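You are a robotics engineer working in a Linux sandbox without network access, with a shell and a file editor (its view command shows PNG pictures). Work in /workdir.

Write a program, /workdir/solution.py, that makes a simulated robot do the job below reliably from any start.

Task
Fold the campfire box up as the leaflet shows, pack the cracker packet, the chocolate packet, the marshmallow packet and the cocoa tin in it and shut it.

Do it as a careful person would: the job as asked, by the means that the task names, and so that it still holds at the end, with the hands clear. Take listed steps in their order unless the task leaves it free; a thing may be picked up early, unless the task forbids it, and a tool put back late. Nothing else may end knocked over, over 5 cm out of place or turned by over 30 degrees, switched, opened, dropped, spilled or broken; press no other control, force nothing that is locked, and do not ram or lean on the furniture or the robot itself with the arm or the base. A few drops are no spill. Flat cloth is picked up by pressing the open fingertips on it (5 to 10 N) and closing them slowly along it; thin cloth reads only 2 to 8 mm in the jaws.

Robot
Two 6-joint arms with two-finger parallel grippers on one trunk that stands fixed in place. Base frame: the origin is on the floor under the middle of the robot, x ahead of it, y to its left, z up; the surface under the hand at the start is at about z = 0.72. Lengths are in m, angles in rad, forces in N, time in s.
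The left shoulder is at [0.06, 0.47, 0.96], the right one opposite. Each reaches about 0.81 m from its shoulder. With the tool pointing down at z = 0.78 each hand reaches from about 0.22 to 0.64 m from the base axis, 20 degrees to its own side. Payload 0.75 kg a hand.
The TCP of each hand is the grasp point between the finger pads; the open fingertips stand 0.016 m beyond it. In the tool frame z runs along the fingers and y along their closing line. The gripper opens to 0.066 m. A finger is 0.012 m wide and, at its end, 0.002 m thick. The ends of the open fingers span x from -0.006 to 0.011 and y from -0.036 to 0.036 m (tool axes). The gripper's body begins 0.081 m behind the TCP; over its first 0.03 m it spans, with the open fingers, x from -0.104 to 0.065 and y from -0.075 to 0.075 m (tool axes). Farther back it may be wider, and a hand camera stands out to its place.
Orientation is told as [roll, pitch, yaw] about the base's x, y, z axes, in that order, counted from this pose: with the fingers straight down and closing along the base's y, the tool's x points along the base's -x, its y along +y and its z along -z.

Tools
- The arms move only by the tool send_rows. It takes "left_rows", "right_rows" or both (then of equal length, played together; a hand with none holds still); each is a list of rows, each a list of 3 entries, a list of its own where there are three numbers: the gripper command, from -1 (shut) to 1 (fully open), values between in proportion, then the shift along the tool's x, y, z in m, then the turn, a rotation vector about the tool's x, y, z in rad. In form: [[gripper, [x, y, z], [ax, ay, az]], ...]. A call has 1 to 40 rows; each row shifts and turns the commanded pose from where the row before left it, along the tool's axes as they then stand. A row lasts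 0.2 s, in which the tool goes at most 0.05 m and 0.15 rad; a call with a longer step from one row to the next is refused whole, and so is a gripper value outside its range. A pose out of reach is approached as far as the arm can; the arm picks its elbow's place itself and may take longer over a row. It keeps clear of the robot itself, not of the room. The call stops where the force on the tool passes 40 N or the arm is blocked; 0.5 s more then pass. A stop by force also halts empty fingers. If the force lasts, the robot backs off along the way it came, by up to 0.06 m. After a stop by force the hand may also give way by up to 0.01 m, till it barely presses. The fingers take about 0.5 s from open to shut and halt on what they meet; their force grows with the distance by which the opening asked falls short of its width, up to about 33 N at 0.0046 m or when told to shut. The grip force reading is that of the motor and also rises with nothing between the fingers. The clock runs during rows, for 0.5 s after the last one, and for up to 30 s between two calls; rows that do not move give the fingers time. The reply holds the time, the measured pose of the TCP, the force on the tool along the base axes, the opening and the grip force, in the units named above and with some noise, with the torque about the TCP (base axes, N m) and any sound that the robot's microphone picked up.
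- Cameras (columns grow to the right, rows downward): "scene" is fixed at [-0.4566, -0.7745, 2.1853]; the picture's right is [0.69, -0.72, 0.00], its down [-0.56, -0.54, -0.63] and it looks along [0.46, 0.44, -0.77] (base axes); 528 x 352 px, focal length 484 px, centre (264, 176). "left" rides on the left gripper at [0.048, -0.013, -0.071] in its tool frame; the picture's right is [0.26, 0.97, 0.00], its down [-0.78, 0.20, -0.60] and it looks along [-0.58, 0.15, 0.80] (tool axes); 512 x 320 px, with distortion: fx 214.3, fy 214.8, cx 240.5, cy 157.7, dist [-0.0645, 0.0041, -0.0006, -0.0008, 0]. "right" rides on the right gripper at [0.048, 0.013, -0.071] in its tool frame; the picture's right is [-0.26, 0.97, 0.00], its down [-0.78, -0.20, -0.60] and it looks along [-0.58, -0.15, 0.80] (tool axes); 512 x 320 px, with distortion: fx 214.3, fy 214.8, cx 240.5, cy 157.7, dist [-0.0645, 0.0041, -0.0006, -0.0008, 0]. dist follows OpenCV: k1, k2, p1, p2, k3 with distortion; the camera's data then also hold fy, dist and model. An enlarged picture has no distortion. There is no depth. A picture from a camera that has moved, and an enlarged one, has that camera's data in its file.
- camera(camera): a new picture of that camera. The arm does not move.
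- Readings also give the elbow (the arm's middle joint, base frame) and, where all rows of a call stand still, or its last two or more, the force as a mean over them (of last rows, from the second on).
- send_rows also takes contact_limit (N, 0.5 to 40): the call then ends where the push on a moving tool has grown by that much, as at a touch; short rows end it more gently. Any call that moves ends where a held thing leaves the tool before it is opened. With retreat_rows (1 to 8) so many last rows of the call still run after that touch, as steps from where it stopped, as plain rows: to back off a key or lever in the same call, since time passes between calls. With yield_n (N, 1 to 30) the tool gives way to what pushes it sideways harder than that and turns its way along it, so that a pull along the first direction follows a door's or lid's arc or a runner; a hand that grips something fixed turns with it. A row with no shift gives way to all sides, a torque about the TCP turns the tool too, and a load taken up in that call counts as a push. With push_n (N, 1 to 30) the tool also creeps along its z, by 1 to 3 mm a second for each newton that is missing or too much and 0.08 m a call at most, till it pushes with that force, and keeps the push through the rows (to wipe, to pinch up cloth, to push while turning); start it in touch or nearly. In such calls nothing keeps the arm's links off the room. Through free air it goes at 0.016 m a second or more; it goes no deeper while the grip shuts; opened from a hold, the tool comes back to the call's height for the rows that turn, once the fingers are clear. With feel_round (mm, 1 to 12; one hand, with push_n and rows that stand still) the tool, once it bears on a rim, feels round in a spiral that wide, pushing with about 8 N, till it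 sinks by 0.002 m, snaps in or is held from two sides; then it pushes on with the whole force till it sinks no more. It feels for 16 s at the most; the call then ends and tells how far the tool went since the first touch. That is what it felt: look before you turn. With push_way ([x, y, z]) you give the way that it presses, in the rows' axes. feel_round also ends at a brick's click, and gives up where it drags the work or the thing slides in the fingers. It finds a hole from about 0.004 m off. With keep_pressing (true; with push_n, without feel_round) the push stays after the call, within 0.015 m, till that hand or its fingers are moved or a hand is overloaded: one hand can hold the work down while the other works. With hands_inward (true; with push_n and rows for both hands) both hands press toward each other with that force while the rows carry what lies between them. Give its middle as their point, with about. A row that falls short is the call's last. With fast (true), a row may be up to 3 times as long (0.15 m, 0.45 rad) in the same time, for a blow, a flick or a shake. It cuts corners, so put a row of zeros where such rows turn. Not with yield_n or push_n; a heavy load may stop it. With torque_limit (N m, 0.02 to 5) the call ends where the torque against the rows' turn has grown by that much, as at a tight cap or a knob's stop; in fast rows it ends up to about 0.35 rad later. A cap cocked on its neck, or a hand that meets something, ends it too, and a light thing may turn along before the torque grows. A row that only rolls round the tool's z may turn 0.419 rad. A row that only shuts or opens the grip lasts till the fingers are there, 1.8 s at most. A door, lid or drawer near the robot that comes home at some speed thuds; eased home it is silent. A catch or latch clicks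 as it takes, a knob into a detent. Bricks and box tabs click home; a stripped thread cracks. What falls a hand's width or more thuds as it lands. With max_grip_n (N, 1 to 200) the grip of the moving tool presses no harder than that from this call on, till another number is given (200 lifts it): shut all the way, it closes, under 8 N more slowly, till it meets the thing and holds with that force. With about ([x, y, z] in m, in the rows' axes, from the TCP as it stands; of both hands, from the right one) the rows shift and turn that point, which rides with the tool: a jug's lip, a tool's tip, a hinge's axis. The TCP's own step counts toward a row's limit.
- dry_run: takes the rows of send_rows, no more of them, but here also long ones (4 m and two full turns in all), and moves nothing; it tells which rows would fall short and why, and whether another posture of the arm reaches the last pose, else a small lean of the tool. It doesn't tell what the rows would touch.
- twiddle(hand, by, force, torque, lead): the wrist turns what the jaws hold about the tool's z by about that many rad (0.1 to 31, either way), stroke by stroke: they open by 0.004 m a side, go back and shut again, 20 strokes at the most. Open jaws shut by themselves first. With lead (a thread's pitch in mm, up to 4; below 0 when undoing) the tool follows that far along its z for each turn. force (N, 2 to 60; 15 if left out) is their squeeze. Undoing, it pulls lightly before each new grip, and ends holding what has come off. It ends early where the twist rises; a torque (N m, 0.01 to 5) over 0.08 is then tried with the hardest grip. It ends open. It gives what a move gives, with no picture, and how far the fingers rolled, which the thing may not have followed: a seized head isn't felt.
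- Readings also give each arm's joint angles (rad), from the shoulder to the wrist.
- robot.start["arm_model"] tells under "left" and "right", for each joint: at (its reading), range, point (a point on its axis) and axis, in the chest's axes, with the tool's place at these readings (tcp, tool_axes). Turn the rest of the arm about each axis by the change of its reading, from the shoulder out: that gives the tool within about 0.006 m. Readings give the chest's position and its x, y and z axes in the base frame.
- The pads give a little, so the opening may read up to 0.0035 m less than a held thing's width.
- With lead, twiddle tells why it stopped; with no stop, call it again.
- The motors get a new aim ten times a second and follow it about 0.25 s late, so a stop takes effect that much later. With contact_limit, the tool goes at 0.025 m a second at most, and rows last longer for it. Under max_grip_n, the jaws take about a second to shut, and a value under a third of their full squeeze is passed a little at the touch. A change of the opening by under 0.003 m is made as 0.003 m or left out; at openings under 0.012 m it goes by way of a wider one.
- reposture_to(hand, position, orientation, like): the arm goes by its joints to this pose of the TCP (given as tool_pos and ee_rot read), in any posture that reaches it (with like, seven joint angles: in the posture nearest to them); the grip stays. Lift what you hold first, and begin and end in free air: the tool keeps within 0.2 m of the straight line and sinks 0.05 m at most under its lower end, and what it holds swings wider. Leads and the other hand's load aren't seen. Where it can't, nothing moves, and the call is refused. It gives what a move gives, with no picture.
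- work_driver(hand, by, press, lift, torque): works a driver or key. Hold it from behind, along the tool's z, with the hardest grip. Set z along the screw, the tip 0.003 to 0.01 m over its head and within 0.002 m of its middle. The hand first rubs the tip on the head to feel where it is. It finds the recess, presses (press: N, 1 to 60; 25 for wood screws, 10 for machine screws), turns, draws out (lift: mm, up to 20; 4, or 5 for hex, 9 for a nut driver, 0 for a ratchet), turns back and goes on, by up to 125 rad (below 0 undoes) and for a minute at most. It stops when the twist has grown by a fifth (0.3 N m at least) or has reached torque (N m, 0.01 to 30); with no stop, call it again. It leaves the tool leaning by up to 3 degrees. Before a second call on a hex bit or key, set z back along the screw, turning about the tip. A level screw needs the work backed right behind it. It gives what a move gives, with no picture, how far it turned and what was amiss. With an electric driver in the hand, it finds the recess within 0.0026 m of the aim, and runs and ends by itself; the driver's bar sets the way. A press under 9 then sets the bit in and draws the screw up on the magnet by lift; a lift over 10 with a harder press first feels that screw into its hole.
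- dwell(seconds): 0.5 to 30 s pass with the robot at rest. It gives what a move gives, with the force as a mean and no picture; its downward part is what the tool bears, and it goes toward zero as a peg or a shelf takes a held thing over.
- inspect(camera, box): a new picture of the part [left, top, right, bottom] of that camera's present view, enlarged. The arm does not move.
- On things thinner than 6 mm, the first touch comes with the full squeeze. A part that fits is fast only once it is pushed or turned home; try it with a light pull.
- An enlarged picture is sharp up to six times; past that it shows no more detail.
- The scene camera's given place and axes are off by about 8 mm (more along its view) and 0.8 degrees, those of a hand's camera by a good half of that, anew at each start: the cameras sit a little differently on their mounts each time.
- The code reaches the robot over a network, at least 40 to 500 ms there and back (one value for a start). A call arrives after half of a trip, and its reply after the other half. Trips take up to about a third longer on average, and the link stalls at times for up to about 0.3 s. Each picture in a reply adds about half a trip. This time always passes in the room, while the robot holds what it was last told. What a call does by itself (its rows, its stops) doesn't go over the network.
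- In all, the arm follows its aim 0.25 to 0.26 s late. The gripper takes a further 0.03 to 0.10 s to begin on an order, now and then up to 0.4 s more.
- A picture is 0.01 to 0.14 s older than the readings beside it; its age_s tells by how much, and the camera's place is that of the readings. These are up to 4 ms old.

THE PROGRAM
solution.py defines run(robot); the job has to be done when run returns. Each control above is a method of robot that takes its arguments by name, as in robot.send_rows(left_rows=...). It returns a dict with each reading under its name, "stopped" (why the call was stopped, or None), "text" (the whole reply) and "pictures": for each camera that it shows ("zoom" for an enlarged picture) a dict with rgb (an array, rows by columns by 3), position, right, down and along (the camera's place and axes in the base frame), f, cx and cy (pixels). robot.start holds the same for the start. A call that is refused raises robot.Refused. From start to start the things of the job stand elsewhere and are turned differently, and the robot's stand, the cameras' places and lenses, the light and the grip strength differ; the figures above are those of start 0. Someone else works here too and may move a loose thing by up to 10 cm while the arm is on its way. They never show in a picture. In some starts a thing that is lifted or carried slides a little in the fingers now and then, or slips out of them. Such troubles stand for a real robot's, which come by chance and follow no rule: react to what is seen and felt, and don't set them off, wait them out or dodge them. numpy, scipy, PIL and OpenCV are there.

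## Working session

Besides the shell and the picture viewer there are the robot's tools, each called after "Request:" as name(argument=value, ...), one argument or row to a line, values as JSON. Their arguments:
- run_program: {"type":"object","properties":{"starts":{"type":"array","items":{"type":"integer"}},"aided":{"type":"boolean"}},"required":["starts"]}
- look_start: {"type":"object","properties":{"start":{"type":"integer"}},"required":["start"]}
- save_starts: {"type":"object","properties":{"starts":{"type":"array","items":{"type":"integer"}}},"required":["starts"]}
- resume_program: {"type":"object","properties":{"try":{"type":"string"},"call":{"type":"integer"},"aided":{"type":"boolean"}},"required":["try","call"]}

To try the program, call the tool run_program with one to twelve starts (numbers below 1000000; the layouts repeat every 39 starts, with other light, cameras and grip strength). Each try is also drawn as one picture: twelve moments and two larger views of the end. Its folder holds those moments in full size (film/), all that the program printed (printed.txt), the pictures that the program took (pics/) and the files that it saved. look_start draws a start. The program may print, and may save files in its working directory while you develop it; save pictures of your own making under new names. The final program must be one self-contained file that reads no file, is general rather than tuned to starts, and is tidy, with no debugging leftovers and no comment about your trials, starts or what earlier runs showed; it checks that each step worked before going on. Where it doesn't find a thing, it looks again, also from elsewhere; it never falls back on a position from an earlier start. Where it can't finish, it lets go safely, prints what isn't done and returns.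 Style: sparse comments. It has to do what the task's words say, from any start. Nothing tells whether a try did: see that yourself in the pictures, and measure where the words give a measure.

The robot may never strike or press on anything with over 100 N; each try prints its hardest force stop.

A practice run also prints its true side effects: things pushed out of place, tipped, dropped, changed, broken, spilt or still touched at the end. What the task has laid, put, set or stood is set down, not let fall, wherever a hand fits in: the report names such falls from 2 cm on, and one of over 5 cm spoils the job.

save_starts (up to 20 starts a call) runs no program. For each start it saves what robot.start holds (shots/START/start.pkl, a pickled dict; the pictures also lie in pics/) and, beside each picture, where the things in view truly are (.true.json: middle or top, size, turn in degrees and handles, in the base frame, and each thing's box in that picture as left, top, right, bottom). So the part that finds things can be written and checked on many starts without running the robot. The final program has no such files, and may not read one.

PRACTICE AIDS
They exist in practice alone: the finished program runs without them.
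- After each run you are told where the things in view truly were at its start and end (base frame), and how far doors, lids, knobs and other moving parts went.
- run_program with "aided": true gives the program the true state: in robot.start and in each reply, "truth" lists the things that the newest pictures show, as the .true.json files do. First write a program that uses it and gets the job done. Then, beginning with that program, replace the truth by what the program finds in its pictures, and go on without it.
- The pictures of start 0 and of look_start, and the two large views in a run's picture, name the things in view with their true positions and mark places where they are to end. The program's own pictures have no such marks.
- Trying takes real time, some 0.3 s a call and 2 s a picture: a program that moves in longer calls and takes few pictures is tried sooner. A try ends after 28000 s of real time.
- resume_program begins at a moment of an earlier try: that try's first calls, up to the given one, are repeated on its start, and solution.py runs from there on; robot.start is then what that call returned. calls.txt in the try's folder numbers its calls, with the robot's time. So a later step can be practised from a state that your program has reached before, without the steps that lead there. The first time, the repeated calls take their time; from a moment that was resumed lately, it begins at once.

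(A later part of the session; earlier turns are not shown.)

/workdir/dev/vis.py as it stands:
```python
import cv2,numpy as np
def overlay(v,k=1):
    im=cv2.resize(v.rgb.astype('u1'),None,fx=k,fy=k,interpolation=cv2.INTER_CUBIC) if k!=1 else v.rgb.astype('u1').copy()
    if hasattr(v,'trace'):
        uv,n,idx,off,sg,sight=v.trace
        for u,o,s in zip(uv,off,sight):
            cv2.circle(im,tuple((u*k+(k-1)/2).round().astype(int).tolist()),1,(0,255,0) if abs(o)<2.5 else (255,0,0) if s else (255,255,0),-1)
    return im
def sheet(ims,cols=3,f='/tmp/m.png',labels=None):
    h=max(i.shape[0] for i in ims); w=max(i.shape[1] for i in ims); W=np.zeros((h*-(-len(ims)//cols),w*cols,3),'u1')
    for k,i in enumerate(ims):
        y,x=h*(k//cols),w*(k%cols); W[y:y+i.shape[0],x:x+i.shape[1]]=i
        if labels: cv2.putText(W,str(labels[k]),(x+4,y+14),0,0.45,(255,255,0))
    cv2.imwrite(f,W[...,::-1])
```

```bash
cd /workdir && cat src/k_pack.py src/m_job.py; cat dev/H.py dev/S.py; cat solution.py
```

```text
SLOTS = {'cracker packet': (-25, 35, 0), 'cocoa tin': (55, 40, 0), 'chocolate packet': (30, -19, 11), 'marshmallow packet': (-48, -31, 0)}
SQUEEZE = 5


def raised(pose, by):
    return (pose[0] + UP * by, *pose[1:])


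def placed(hold, place, height=0.0):
    return raised(carried(hold, np.zeros(3), place), height)


def holds(item, opening, offset=None):
    """Costs and tool poses on an item at the origin; given an offset along it, only those that keep it square."""
    free, x = offset is None, np.array([1.0, 0, 0])
    offsets = (0, 0.25 * item.length, -0.25 * item.length)[:3 if item.length > 0.08 else 1] if free else (offset,)
    for yaw, lean, roll, skew, along in product(
            range(0, 360, 30 if item.round else 180), range(-40, 41, 10) if free else (0, 7, -7, 14, -14, 21, -21),
            (0, 7, -7, 14, -14, 20, -20) if free and not item.round else (0,), (0, 15, -15) if free and not item.round else (0,), offsets):
        R = rz(rad(yaw + skew)) @ rv(x * rad(roll)) @ tilted(x, lean, -x)
        depth = min(0.011 + abs(cs(roll)[1]) * 0.02, item.height - 0.004 - abs(cs(roll)[1]) * opening / 2000 - abs(cs(lean)[1]) * 0.006)
        if depth > abs(cs(roll)[1]) * item.width / 2 + 0.003 and abs(roll) / 20 + abs(skew) / 30 < 1.25:
            tip = np.array([along, 0, TABLE + item.height - depth]) + R[:, 2] * [1, 1, 0] * 0.004
            yield 0.001 * abs(lean) + 0.005 * abs(roll) + 0.003 * abs(skew) + 2 * abs(along) * free, rad(yaw), (tip, R, jaws(opening))


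class Packer(Folder):
    def plan_move(self, name, goals, lift, offset):
        """The arm, the hold and the goal that suit each other best."""
        item, start, options = ITEMS[name], self.world[name], []
        floor = self.world.level[name]
        opening = min(66, 1000 * item.width + (8 if self.in_box(name) else 20))
        avoid = self.obstacles(name)
        for cost, yaw, hold in holds(item, opening, offset):
            pick = placed(hold, start, floor)
            for arm in self.arms.values():
                if np.linalg.norm(pick[0] - HAND * pick[1][:, 2] - arm.kin.S) > 0.6:
                    continue
                for rank, goal in enumerate(goals):
                    turn = wrap(2 * (goal[2] - start[2] - yaw)) / 2
                    for turn in (turn, turn - np.pi * np.sign(turn)):
                        end = np.r_[goal[:2], start[2] + turn]
                        options.append((cost + 0.005 * abs(turn) + 0.003 * rank, arm, carry(hold, start, end, lift), (arm, hold, end)))

        def hindrance(choice):
            path = list(carry(choice[1], start, choice[2], lift))
            return crowding(path if offset is None else path[:2] * (not self.in_box(name)) + path[2:3], avoid)

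        return roomiest(options, hindrance)

    def in_box(self, name):
        return self.world.angle('front') > 45 and np.abs(self.off_slot(name, (0, 0))[:2]).max() < 0.085

    def off_slot(self, name, slot):
        box, place = self.world['box'], self.world[name]
        turn = wrap(2 * (place[2] - box[2])) / 2 * (not ITEMS[name].round)
        return np.r_[(np.r_[place[:2], TABLE] - self.world.point(*slot[:2])) @ rz(box[2])[:, :2], turn]

    def refit(self, view, name, drift):
        spread = np.multiply((1, 1, 12 * (not ITEMS[name].round)), drift)
        return self.world.choose(view, name, [lambda: self.world.blur(name, spread)], 0.6)

    def pick(self, name, goals, lift, offset):
        world, width = self.world, 1000 * ITEMS[name].width
        for _ in range(5):
            arm, hold, _ = self.plan_move(name, goals, lift, offset)
            over = lambda by: raised(placed(hold, world[name], world.level[name]), by)
            self.alone(arm)
            self.travel(arm, *over(0.065), clear=lift + 0.005)
            if not world.find(self.look(arm), name):
                self.locate(name)
                continue
            chosen, hold, goal = self.plan_move(name, goals, lift, offset)
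            here, there = arm.pose(), over(0.065)
            if chosen is not arm or np.linalg.norm(there[0] - here[0]) > 0.02:
                continue
            if np.linalg.norm(rotvec(here[1].T @ there[1])) > 0.3:
                self.travel(arm, *there, clear=lift + 0.005)
            self.go({arm: [over(0.055), over(0.03)]}, 0.012, max_grip_n=200)
            if not self.refit(self.look(arm), name, 0.003):
                continue
            with suppress(Stopped):
                self.trace(arm, [over(by) for by in (0.025, 0.017, 0.009, 0)])
                self.grip(arm, 0, SQUEEZE)
                if width - 5 < arm.opening < min(width + 9, 64):
                    return arm, (*hold[:2], -1), goal
            self.release(arm, hold)
        raise Failed(f'cannot take the {name}')

    def release(self, arm, hold):
        with suppress(Slipped):
            self.grip(arm, arm.opening + 5.5)
        p, R = arm.pose()
        self.trace(arm, [(p + UP * by, R, None) for by in (0.01, 0.025, 0.06)])

    def move(self, name, goals, slot=None):
        """Carries an item low to one of the goals, or to its slot in the box, and sets it down."""
        world = self.world
        lift = 0.068 if world.angle(SIDES[0]) > 45 else 0.04
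        arm, hold, goal = self.pick(name, goals, lift, slot and slot[2] / 1000)
        start, floor = world[name], world.level[name]
        try:
            self.go({arm: [placed(hold, start, lift)]}, 0.012)
            self.go({arm: [placed(hold, place, lift) for place in np.linspace(start, goal, 7)]}, 0.03)
            if slot:
                aimed = self.aim(arm, name, hold, goal, lift, slot)
                if aimed:
                    (hold, goal), floor = aimed, CARD
                else:
                    self.go({arm: [placed(hold, place, lift) for place in np.linspace(goal, start, 7)]}, 0.03)
                    goal = start
            else:
                floor = 0
            lead = FREE
            for height in (lift - 0.005, 0.05, 0.036, 0.02, 0.008, 0) if slot else (0.01, 0):
                p, R, _ = placed(hold, goal, floor + height)
                self.go({arm: [(p + lead, R)]}, 0.008)
                lead = np.clip(lead + 0.7 * (p - arm.pose()[0]), -0.005, 0.005)
            world.guess(name, goal, [0.002, 0.002, 0.03 * (not ITEMS[name].round)])
            world.level[name] = floor
        except Stopped:
            world.guess(name, np.r_[arm.pose()[0][:2], goal[2]], 0.02)
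        self.release(arm, hold)
        if not world.find(self.look(arm), name):
            self.locate(name)

    def aim(self, arm, name, hold, goal, lift, slot):
        """Over the box: the hold as the item now lies in the fingers and its goal, unless the box is gone."""
        world, view = self.world, self.look(arm)
        box = world['box']
        if not world.choose(view, 'box', [lambda: world.blur('box', [0.003, 0.003, 0.012])], 0.8):
            return None
        world.guess(name, goal, [0.002, 0.002, 0])
        world.level[name] = lift
        if self.refit(view, name, 0.003):
            p, R = arm.pose()
            place = world[name]
            hold = (*carried((p - UP * lift, R), place, -place), -1)
        return hold, np.r_[world.point(*slot[:2])[:2], goal[2] + world['box'][2] - box[2]]

    def clear_away(self, name, keep_off):
        """Moves an item to a free part of the table that the arms reach well, unless it lies in such a part."""
        world, item = self.world, ITEMS[name]
        others = cKDTree(self.obstacles(name)[:, :2])
        outline = lambda place: item.solid.points[::3, :2] @ rz(place[2])[:2, :2].T + place[:2]
        room = lambda place: min((tree.query(outline(place))[0] - margin).min() for tree, margin in keep_off)
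        start, options = world[name], []
        if room(start) >= 0:
            return
        for x, y, yaw in product(np.arange(0.3, 0.57, 0.02), np.arange(0.4, 0.54, 0.015) * np.sign(start[1]), (0, 0.7, -0.7)):
            place = np.array([x, y, yaw])
            points = outline(place)
            if ((points > world.table[0] + 0.025) & (points < world.table[1] - 0.025)).all():
                spare = min(room(place), others.query(points)[0].min() - 0.04, 0)
                options.append((np.hypot(x - 0.42, abs(y) - 0.45) + 0.02 * abs(yaw) - 20 * spare, place))
        options.sort(key=lambda option: option[0])
        self.move(name, [next(place for _, place in options if place[2] == yaw) for yaw in (0, 0.7, -0.7)])

    def pack(self, name):
        world, slot = self.world, SLOTS[name]
        for attempt in range(5):
            off = np.abs(self.off_slot(name, slot))
            if (off < np.multiply((0.003, 0.003, 0.05), 1 + 0.3 * attempt)).all():
                return
            goal = np.r_[world.point(*slot[:2])[:2], world['box'][2]]
            try:
                self.plan_move(name, [goal], 0.068, slot[2] / 1000)
            except Failed:
                self.clear_away(name, [(cKDTree([world[name][:2]]), 0.07)])
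            self.move(name, [goal], slot)
        raise Failed(f'cannot pack the {name}')


def carry(hold, start, goal, lift):
    for t, height in ((0, 0), (0, lift), (0.33, lift), (0.67, lift), (1, lift), (1, 0)):
        yield placed(hold, start + t * (goal - start), height)
class Job(Packer):
    def station(self, y):
        return np.array([0.395, y * self.lidward, 0 if self.lidward > 0 else np.pi])

    def make_room(self):
        world = self.world
        start, sides, middle = world['box'], self.station(-0.115), self.station(-0.01)
        start[2] = sides[2] + wrap(start[2] - sides[2])
        blank = lambda places: cKDTree(np.vstack([edge_points(pose_panels(place, ()))[::3, :2] for place in places]))
        keep_off = [(blank(np.linspace(start, sides, 12)), 0.02), (blank(np.linspace(sides, middle, 6)), 0.05)]
        for _ in range(3):
            for name in ITEMS:
                self.clear_away(name, keep_off)
"""dev harness: loads src, logs every move and every view to out.txt"""
import sys,os,pickle,inspect,time,re
HIDE=None
sys.path.insert(0,'/workdir/dev')
import S
from S import *
from vis import overlay
J=None
def truth(): return {t['name'].replace('campfire ',''):t for t in J.reply.get('truth',[])}
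def angles():
    return ' '.join(sorted(f"{''.join(w[0] for w in t['name'].split()[2:])}={t['now']:.0f}" for t in J.reply.get('truth',[]) if abs(t.get('now',0))>0.5 and not (HIDE and re.search(HIDE,t['name']))))
def boxtxt():
    b=truth().get('box')
    if not b: return ''
    w=J.world['box']; e=rz(-w[2])[:2,:2]@(np.array(b['centre'][:2])-w[:2])*1000
    return 'b[%.0f %.0f %.0f%s]'%(*e,np.degrees(wrap(rad(b['yaw'])-w[2])),' t%.0f'%b['tilt'] if b['tilt'] else '')
def caller():
    fr=[f for f in inspect.stack(0)[2:] if f.function not in('go','_go','<listcomp>','<lambda>')]
    st=next((f.frame.f_locals[k] for f in fr for k in ('self','s') if isinstance(f.frame.f_locals.get(k),Stance)),None)
    return fr[0].function+(':'+fr[1].function if fr[0].function in('travel','see','measure') else ''),st
N=[0]; TR={}
def notes(): return [l[:110] for l in J.reply['text'].split('\n') if not l.startswith(('left_','right_','left joints','right joints','chest','clock','stops so'))]
def short(c): return c if isinstance(c,str) else ('l' if c[1]<0 else 'r')+''.join(w[0] for w in c[0].split())
def install(job):
    global J
    J=job; sys.stdout=open('out.txt','w',buffering=1); os.makedirs('ov',exist_ok=True)
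    go0,see0,match0=Rig.go,World.choose,World.match
    def _go(self,moves,*a,**k):
        err=None
        try: go0(self,moves,*a,**k)
        except Failed as e: err=e
        name,st=caller(); o='#%d %.0f %s'%(N[0],self.reply['clock'],name); B=rz(self.world['box'][2])
        f=lambda v,d=0:' '.join('%.*f'%(d,x) for x in v)
        for arm in moves:
            if st and st.arm is arm:
                _,out,ax=st.frame(); T=(arm.torque-np.cross(TIP*arm.pose()[1][:,2],arm.force))@ax
                o+=' %s A[%s] B[%s] o%.1f S%.0f F[%.0f %.0f %.0f] T%.2f'%(arm.name[0],f(st.finger(),1),f(st.finger(1)[:2],1),arm.opening,self.reply[arm.name+'_finger_force'],arm.force@out,arm.force@ax,arm.force[2],T)
            else:
                p=arm.pose()[0]; o+=' %s[%s] e[%s] F[%s] o%.0f'%(arm.name[0],f((p-self.world.point(0,0))@B*1000),f((p-arm.pose(arm.aim)[0])@B*1000,1),f(arm.force@B),arm.opening)
        note=[l[:110] for l in self.reply['text'].split('\n') if not l.startswith(('left_','right_','left joints','right joints','chest','clock','stops so'))]
        print(o,angles(),boxtxt(),'ERR %s'%err if err else '',note or '')
        if err: raise err
    def _match(self,view,thing):
        r=match0(self,view,thing); k=r[2]*r[3]**2
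        if k>=getattr(view,'bestk',-1): view.bestk=k; view.best=(r[2],r[3]); cv2.imwrite('ov/%03d_%s.png'%(view.no,thing.split()[0]),overlay(view)[...,::-1])
        return r
    def report(view,ok,extra=''):
        w=J.world; print('  VIEW %d %s %s n%d %.2f'%(view.no,view.hand or 'scene','ok' if ok else 'BAD',*getattr(view,'best',(0,0))),extra,'|',angles(),boxtxt())
    def _see(self,view,thing='box',*a,**k):
        view.bestk=-1; ok=see0(self,view,thing,*a,**k); t=truth().get(thing)
        report(view,ok,' '.join('%s=%.0f'%(short(c),self.angle(c)) for c in CREASES if abs(self.angle(c))>1.5) if thing=='box' else thing+(' err[%.0f %.0f %.0f]'%(*(self[thing][:2]-t['centre'][:2])*1000,np.degrees(wrap(2*(self[thing][2]-rad(t['yaw'])))/2)) if t else '')); return ok
    grip0=Rig.grip
    def _grip(self,arm,*a,**k):
        err=None
        try: grip0(self,arm,*a,**k)
        except Failed as e: err=e
        name,st=caller()
        print('#%d grip'%N[0],('A[%.1f %.1f] B[%.1f %.1f] '%(*st.finger()[:2],*st.finger(1)[:2]) if st else '')+'o%.1f S%.0f Fz%.0f'%(arm.opening,self.reply[arm.name+'_finger_force'],arm.force[2]),angles(),boxtxt(),'ERR %s'%err if err else '',notes() or '')
        if err: raise err
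    Rig.grip=_grip
    init0=View.__init__
    def _init(self,*a,**k): init0(self,*a,**k); self.no=N[0]
    Rig.go,World.choose,World.match,View.__init__=_go,_see,_match,_init
class Counted:
    def __init__(s,robot): s.r=robot; s.start=robot.start; s.Refused=robot.Refused
    def __getattr__(s,n):
        f=getattr(s.r,n)
        def g(**k):
            N[0]+=1; r=f(**k); TR.update({t['name']:t for t in r.get('truth',[])}); return r
        return g
def checkpoint(name):
    d={k:v for k,v in J.__dict__.items() if k not in('robot','reply')}
    pickle.dump((N[0],d),open('ck_%s.pkl'%name,'wb')); print('CHECKPOINT',name,N[0])
def start(robot,ck=None):
    job=Job.__new__(Job)
    if ck:
        N[0],d=pickle.load(open('/workdir/runs/'+ck,'rb')); job.__dict__.update(d); job.robot=Counted(robot); job.reply=robot.start; job.__dict__.setdefault('out',set())
    else: job.__init__(Counted(robot))
    install(job); return job
def guard(f):
    import traceback
    try: f()
    except Exception: traceback.print_exc(file=sys.stdout)
"""dev loader: executes src/*.py in one namespace"""
import glob as _g
for _f in sorted(_g.glob('/workdir/src/[a-y]_*.py')): exec(compile(open(_f).read(),_f,'exec'),globals())
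import sys,os; sys.path.insert(0,'/workdir/dev')
import H,copy
from H import *
DATA=[]
def run(robot):
    j=start(robot); guard(lambda:job(j)); pickle.dump(DATA,open('data.pkl','wb'))
def keep(j,tag,view):
    v=copy.copy(view); v.rgb=v.rgb.round().astype('u1'); DATA.append((tag,v,copy.deepcopy(j.world),copy.deepcopy(TR)))
def job(j):
    w=j.world; j.survey(); checkpoint('survey'); keep(j,'scene',j.overview(np.array([0.45,0,TABLE]),0.6))
    for arm in j.arms.values():
        for pose in j.lookouts(arm):
            j.travel(arm,*pose); keep(j,'lookout',j.look(arm))
        j.park(arm)
    for n in ITEMS:
        t=TR[n]; w.guess(n,np.r_[t['centre'][:2],rad(t['yaw'])],0.001)
    for n,item in ITEMS.items():
        others=edge_points([w.solids(o)[0] for o in ITEMS if o!=n]); st=w[n]
        goals=[np.array([x,y*np.sign(st[1]),0]) for y in (0.46,0.52) for x in (0.42,0.5,0.36,0.56)]
        goals=[g for g in goals if np.abs(others[:,:2]-g[:2]).__truediv__([item.length/2+0.015,0.055]).max(1).min()>1][:2]
        t0=time.time()
        try: arm,pose,way=j.plan_move(n,goals,0.04,others)
        except Failed as e: print('NOTE',n,e); continue
        print('NOTE',n,arm.name,'tilt %.0f'%np.degrees(np.arccos(-pose[1][2,2])),way.round(2),'%.1fs'%(time.time()-t0))
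        j.alone(arm); j.travel(arm,pose[0]-pose[1][:,2]*0.06,pose[1],1,0.05); keep(j,'hover '+n,j.look(arm))
        j.go({arm:[(pose[0]-pose[1][:,2]*0.025,)]},0.015); keep(j,'near '+n,j.look(arm))
        t=TR[n]; print('NOTE moved',(np.array(t['centre'][:2])-st[:2]).round(3))
        if np.linalg.norm(np.array(t['centre'][:2])-st[:2])>0.004: continue
        j.go({arm:[pose]},0.008); j.grip(arm,0,5); keep(j,'held '+n,j.look(arm)); held=(*pose[:2],-1)
        try:
            j.go({arm:[raised(held,0.04)]},0.01); keep(j,'lifted '+n,j.look(arm))
            j.go({arm:[raised(carried(held,st,way*t),0.04) for t in np.linspace(0,1,5)]},0.02); keep(j,'over '+n,j.look(arm))
            j.go({arm:[carried(held,st,way)]},0.008)
        except Slipped: pass
        j.grip(arm,arm.opening+7); j.withdraw(arm,0,0.05); keep(j,'put '+n,j.look(arm)); t=TR[n]
        print('NOTE put err',((np.array(t['centre'][:2])-(st+way)[:2])*1000).round(1),t['yaw'],t['tilt']); w.guess(n,st+way,0.001)
```

```bash
cd /workdir; cat dev/o dev/ov dev/sub.py dev/mock.py /tmp/t5.py
```

```text
#!/bin/bash
# dev/o [run suffix] : prints out.txt of the newest run (or newest matching)
cd /workdir/runs; d=$(ls -d *$1 | sort -n | tail -1); cat $d/out.txt | cut -c1-200
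#!/bin/bash
# views, checkpoints, errors and the line before each let_go
/workdir/dev/o $1 | awk '/ let_go / && prev !~ / let_go /{print prev} /VIEW|CHECK|ERR|Error|Failed|File|NOTE/{print} {prev=$0}'
def sub(f,a,b):
    f='/workdir/'+f; s=open(f).read(); assert s.count(a)==1,(f,a,s.count(a)); open(f,'w').write(s.replace(a,b))
def between(f,a,b,new):
    f='/workdir/'+f; s=open(f).read(); i=s.index(a); k=s.index(b,i+1) if b else len(s); open(f,'w').write(s[:i]+new+s[k:])
"""offline planning checks with the true layouts"""
import sys,time,pickle; sys.path.insert(0,'/workdir/dev')
from S import *
from lay import things
class Fake:
    def __init__(s,n): s.start=pickle.load(open(f'/workdir/shots/{n}/start.pkl','rb'))
def mock(n):
    j=Job(Fake(n)); w=j.world; T=things(n); pl=lambda t:np.r_[t['centre'][:2],rad(t['yaw'])]
    w.guess('box',pl(T['campfire box']),0.001); w.find(j.scene,'leaflet'); w.table=np.array([[0.26,-0.56],[0.9,0.535]])
    for k in ITEMS: w.guess(k,pl(T[k]),0.001); w.level[k]=0
    j.lidward=1 if w.way(0,1)[1]>0 else -1; j.lid_arm,j.front_arm=[j.arms[h] for h in HANDS[::j.lidward]]
    return j
import sys; sys.path.insert(0,'/workdir/dev')
from mock import *
for n in eval(sys.argv[1]):
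    j=mock(n); w=j.world; o='%2d '%n; t0=time.time()
    def move(name,goals,slot=None):
        global o
        try:
            arm,hold,goal=j.plan_move(name,goals,0.068 if slot else 0.04,slot and slot[2]/1000); z=hold[1][:,2]
            if not slot or z[2]>-0.98: o+='%s%s(%.0f,%.0f) '%('P' if slot else '',name[:3],*np.degrees(np.arcsin(z[:2])))
            w.guess(name,goal,0.001)
        except Failed:
            o+='FAIL%s:%s '%('P' if slot else '',name[:3]); w.guess(name,goals[0],0.001)
    j.move=move; j.make_room(); o+='| '
    for side in SIDES:
        try: l=j.lever(side); o+='%s%d@%.2f '%(l.arm.name[0],l.lean,l.frame()[0][0])
        except Failed: o+='- '
    o+='| '; w.guess('box',j.station(-0.01),0.001)
    for c in CREASES:
        if kind_of(c) not in('back','lid'): w.expect(c,55 if c=='flap' else 90)
    for name in SLOTS: j.pack(name)
    print(o,'%.0fs'%(time.time()-t0),flush=True)
```

```bash
cd /workdir && dev/o 072_start2 | cut -c1-190 | tail -75
```

```text
#749 1563 travel:lay_lid l A[256.4 37.9 -43.9] B[256.4 37.9] o0.0 S24 F[-0 -5 3] T-0.04 l=-2 lf=50 llw=101 rlw=101 b[5 -1 0]  
#750 1565 trace l A[203.3 7.0 -43.5] B[203.3 7.0] o0.0 S24 F[3 -5 4] T-0.15 lf=60 llw=101 rlw=101 b[5 -1 0]  
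#751 1566 trace l A[196.4 26.5 -43.5] B[196.4 26.5] o0.0 S25 F[2 6 -6] T-0.08 l=1 lf=55 llw=101 rlw=101 b[5 -1 0]  
#752 1568 trace l A[178.1 59.0 -43.5] B[178.1 59.0] o0.0 S24 F[0 7 -5] T-0.02 l=5 lf=52 llw=101 rlw=101 b[5 -1 0]  
#753 1570 trace l A[159.7 90.3 -43.7] B[159.7 90.3] o0.0 S24 F[1 1 -6] T-0.05 l=8 lf=51 llw=101 rlw=101 b[5 -1 0]  
#754 1571 trace l A[137.4 118.5 -43.5] B[137.4 118.5] o0.0 S24 F[1 -1 -6] T-0.10 l=11 lf=51 llw=101 rlw=101 b[5 -1 0]  
#755 1573 trace l A[103.9 147.4 -43.8] B[103.9 147.4] o0.0 S24 F[1 -0 -6] T-0.08 l=12 lf=51 llw=101 rlw=101 b[5 -1 0]  
#756 1575 trace l A[63.6 169.2 -43.4] B[63.6 169.2] o0.0 S24 F[4 -7 1] T-0.10 l=12 lf=51 llw=101 rlw=101 b[5 -1 0]  
#757 1576 trace l A[36.8 153.4 -43.7] B[54.8 136.3] o24.9 S0 F[5 -6 2] T0.04 l=10 lf=51 llw=101 rlw=101 b[5 -1 0]  
#758 1578 trace l A[18.0 129.7 -43.8] B[53.9 95.2] o49.8 S0 F[5 -6 2] T-0.05 bw=78 l=9 lf=51 llw=101 rlw=101 b[5 -1 0]  
#759 1580 trace l A[2.7 108.6 -43.9] B[50.1 63.1] o65.7 S0 F[5 -6 4] T-0.01 bw=86 l=8 llw=101 rlw=101 b[5 -1 0]  
#760 1581 trace l A[-11.7 107.3 -43.8] B[35.5 61.9] o65.5 S0 F[7 -6 3] T-0.20 bw=90 l=14 llw=101 rlw=101 b[5 -1 0]  
#761 1582 trace l A[-22.0 104.9 -43.6] B[25.6 59.6] o65.7 S0 F[7 -6 5] T-0.15 bw=90 l=25 llw=101 rlw=101 b[5 -1 0]  
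#762 1583 trace l A[-31.7 99.5 -43.5] B[15.8 54.5] o65.5 S0 F[7 -6 2] T-0.14 bw=90 l=35 llw=101 rlw=101 b[5 -1 0]  
#763 1584 trace l A[-37.9 94.8 -43.5] B[9.8 49.6] o65.7 S0 F[8 -5 5] T-0.05 bw=90 l=43 llw=101 rlw=101 b[5 -1 0]  
#764 1585 trace l A[-45.8 89.7 -43.5] B[1.9 44.5] o65.7 S0 F[7 -5 4] T-0.12 bw=90 l=51 lf=51 rlw=101 b[5 -1 0]  
#765 1588 lay_lid r[-2 -158 84] e[-1.7 -1.4 -1.9] F[3 2 -5] o40 bw=90 l=46 llw=101 rlw=101 b[2 -15 2]  
#766 1589 trace l A[-46.2 84.8 -43.8] B[1.4 39.2] o66.0 S0 F[5 -7 5] T0.02 bw=90 l=46 llw=101 rlw=101 b[2 -15 2]  
#767 1590 trace l A[-46.5 80.7 -43.9] B[1.1 35.0] o66.0 S0 F[6 -8 5] T-0.00 bw=90 l=50 lf=51 rlw=101 b[2 -15 2]  
#768 1591 trace l A[-46.0 76.2 -44.1] B[1.4 30.3] o66.0 S0 F[4 -7 6] T-0.04 bw=90 l=54 lf=51 rlw=101 b[2 -15 2]  
#769 1592 trace l A[-45.2 75.0 -44.3] B[2.0 28.9] o66.0 S0 F[-1 2 6] T-0.05 bw=90 l=54 lf=51 rlw=101 b[3 -16 2]  
#770 1592 trace l A[-43.6 72.3 -44.2] B[3.7 26.3] o66.0 S0 F[-1 3 5] T-0.01 bw=90 l=56 lf=51 rlw=101 b[3 -16 2]  
CHECKPOINT laid 770
  VIEW 771 right ok n59 0.82 front=90 top=90 inner=89 back=89 lid=66 flap=50 ls=90 lfe=90 lbe=90 lw=101 rs=89 rfe=90 rbe=90 rw=102 | bw=90 l=56 lf=51 rlw=101 b[6 -2 0]
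NOTE lid 56.05076638006934
#772 1595 tuck_flap r[-0 -83 160] e[-0.2 -0.5 0.9] F[-7 -4 0] o0 bw=90 l=56 lf=51 llw=101 rlw=101 b[6 -2 0]  
#773 1597 tuck_flap r[1 -77 138] e[0.5 -1.2 -0.2] F[2 0 3] o0 bw=90 l=57 lf=51 llw=101 rlw=101 b[6 -2 0]  
#774 1598 tuck_flap r[-0 -78 118] e[-0.4 0.2 -1.0] F[1 -1 4] o0 bw=90 l=61 lf=63 rlw=101 b[6 -1 0]  
#775 1600 tuck_flap r[-3 -74 100] e[-3.2 2.7 -1.0] F[3 -1 5] o0 bw=90 l=66 lf=72 rlw=101 b[4 5 -1]  
#776 1601 tuck_flap r[-6 -64 90] e[-6.2 9.2 1.6] F[-5 -8 4] o0 bw=88 l=71 lf=86 rlw=101 b[3 11 -2]  
#777 1602 tuck_flap r[-7 -58 85] e[-6.9 12.2 3.3] F[-5 -8 2] o0 bw=86 l=76 lf=84 rlw=101 b[3 16 -2]  
#778 1603 tuck_flap r[-7 -61 78] e[-7.1 10.8 2.8] F[2 -4 5] o0 l A[-31.7 65.9 -43.5] B[16.2 20.5] o66.0 S0 F[13 -7 7] T0.11 bw=86 l=79 lf=84 rlw=101 b[5 13 -3]  
#779 1605 tuck_flap r[-6 -65 71] e[-5.9 10.2 4.5] F[0 -6 7] o0 l A[-32.3 65.7 -43.5] B[15.6 20.3] o66.0 S1 F[13 -6 8] T0.12 bw=86 l=79 lf=84 rlw=101 b[6 12 -3]  
#780 1606 tuck_flap r[-8 -65 63] e[-7.5 11.1 3.0] F[2 -4 5] o0 l A[-33.4 65.4 -43.8] B[14.2 19.8] o66.0 S0 F[11 -5 7] T0.02 bw=86 l=80 lf=90 rlw=101 b[6 11 -4]  
#781 1607 tuck_flap r[-8 -65 56] e[-8.0 12.3 2.6] F[2 -2 3] o0 l A[-34.7 63.4 -43.9] B[12.9 17.6] o66.0 S0 F[9 -4 8] T0.08 bw=86 l=82 lf=93 rlw=101 b[5 10 -4]  
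#782 1610 tuck_flap r[1 -62 102] e[0.8 -0.5 0.6] F[-5 -3 1] o0 bw=87 l=83 lf=92 rlw=101 b[1 -6 0]  
#783 1612 tuck_flap r[-2 -63 48] e[-2.4 -2.1 -4.5] F[2 2 5] o0 bw=88 l=95 lf=85 rlw=101 b[1 -6 0]  
#784 1614 withdraw l A[-25.3 93.4 -43.7] B[22.3 47.9] o65.8 S0 F[-6 6 -6] T-0.02 bw=88 l=95 lf=85 rlw=101 b[1 -6 0]  
#786 1621 lift_off r[-4 -65 66] e[-1.8 -1.9 -1.8] F[0 1 -5] o0 bw=88 l=95 lf=85 rlw=101 b[1 -7 0]  
CHECKPOINT shut 786
#787 1627 travel:park l A[510.4 209.3 0.0] B[570.6 209.3] o65.8 S0 F[2 6 0] T-0.03 l=95 lf=85 llw=100 rlw=101 b[1 -7 0]  
#788 1631 travel:park r[-342 -152 231] e[1.2 -0.8 1.3] F[1 7 -1] o0 l=95 lf=85 llw=100 b[1 -7 0]  
l=95 lf=85 llw=100
```

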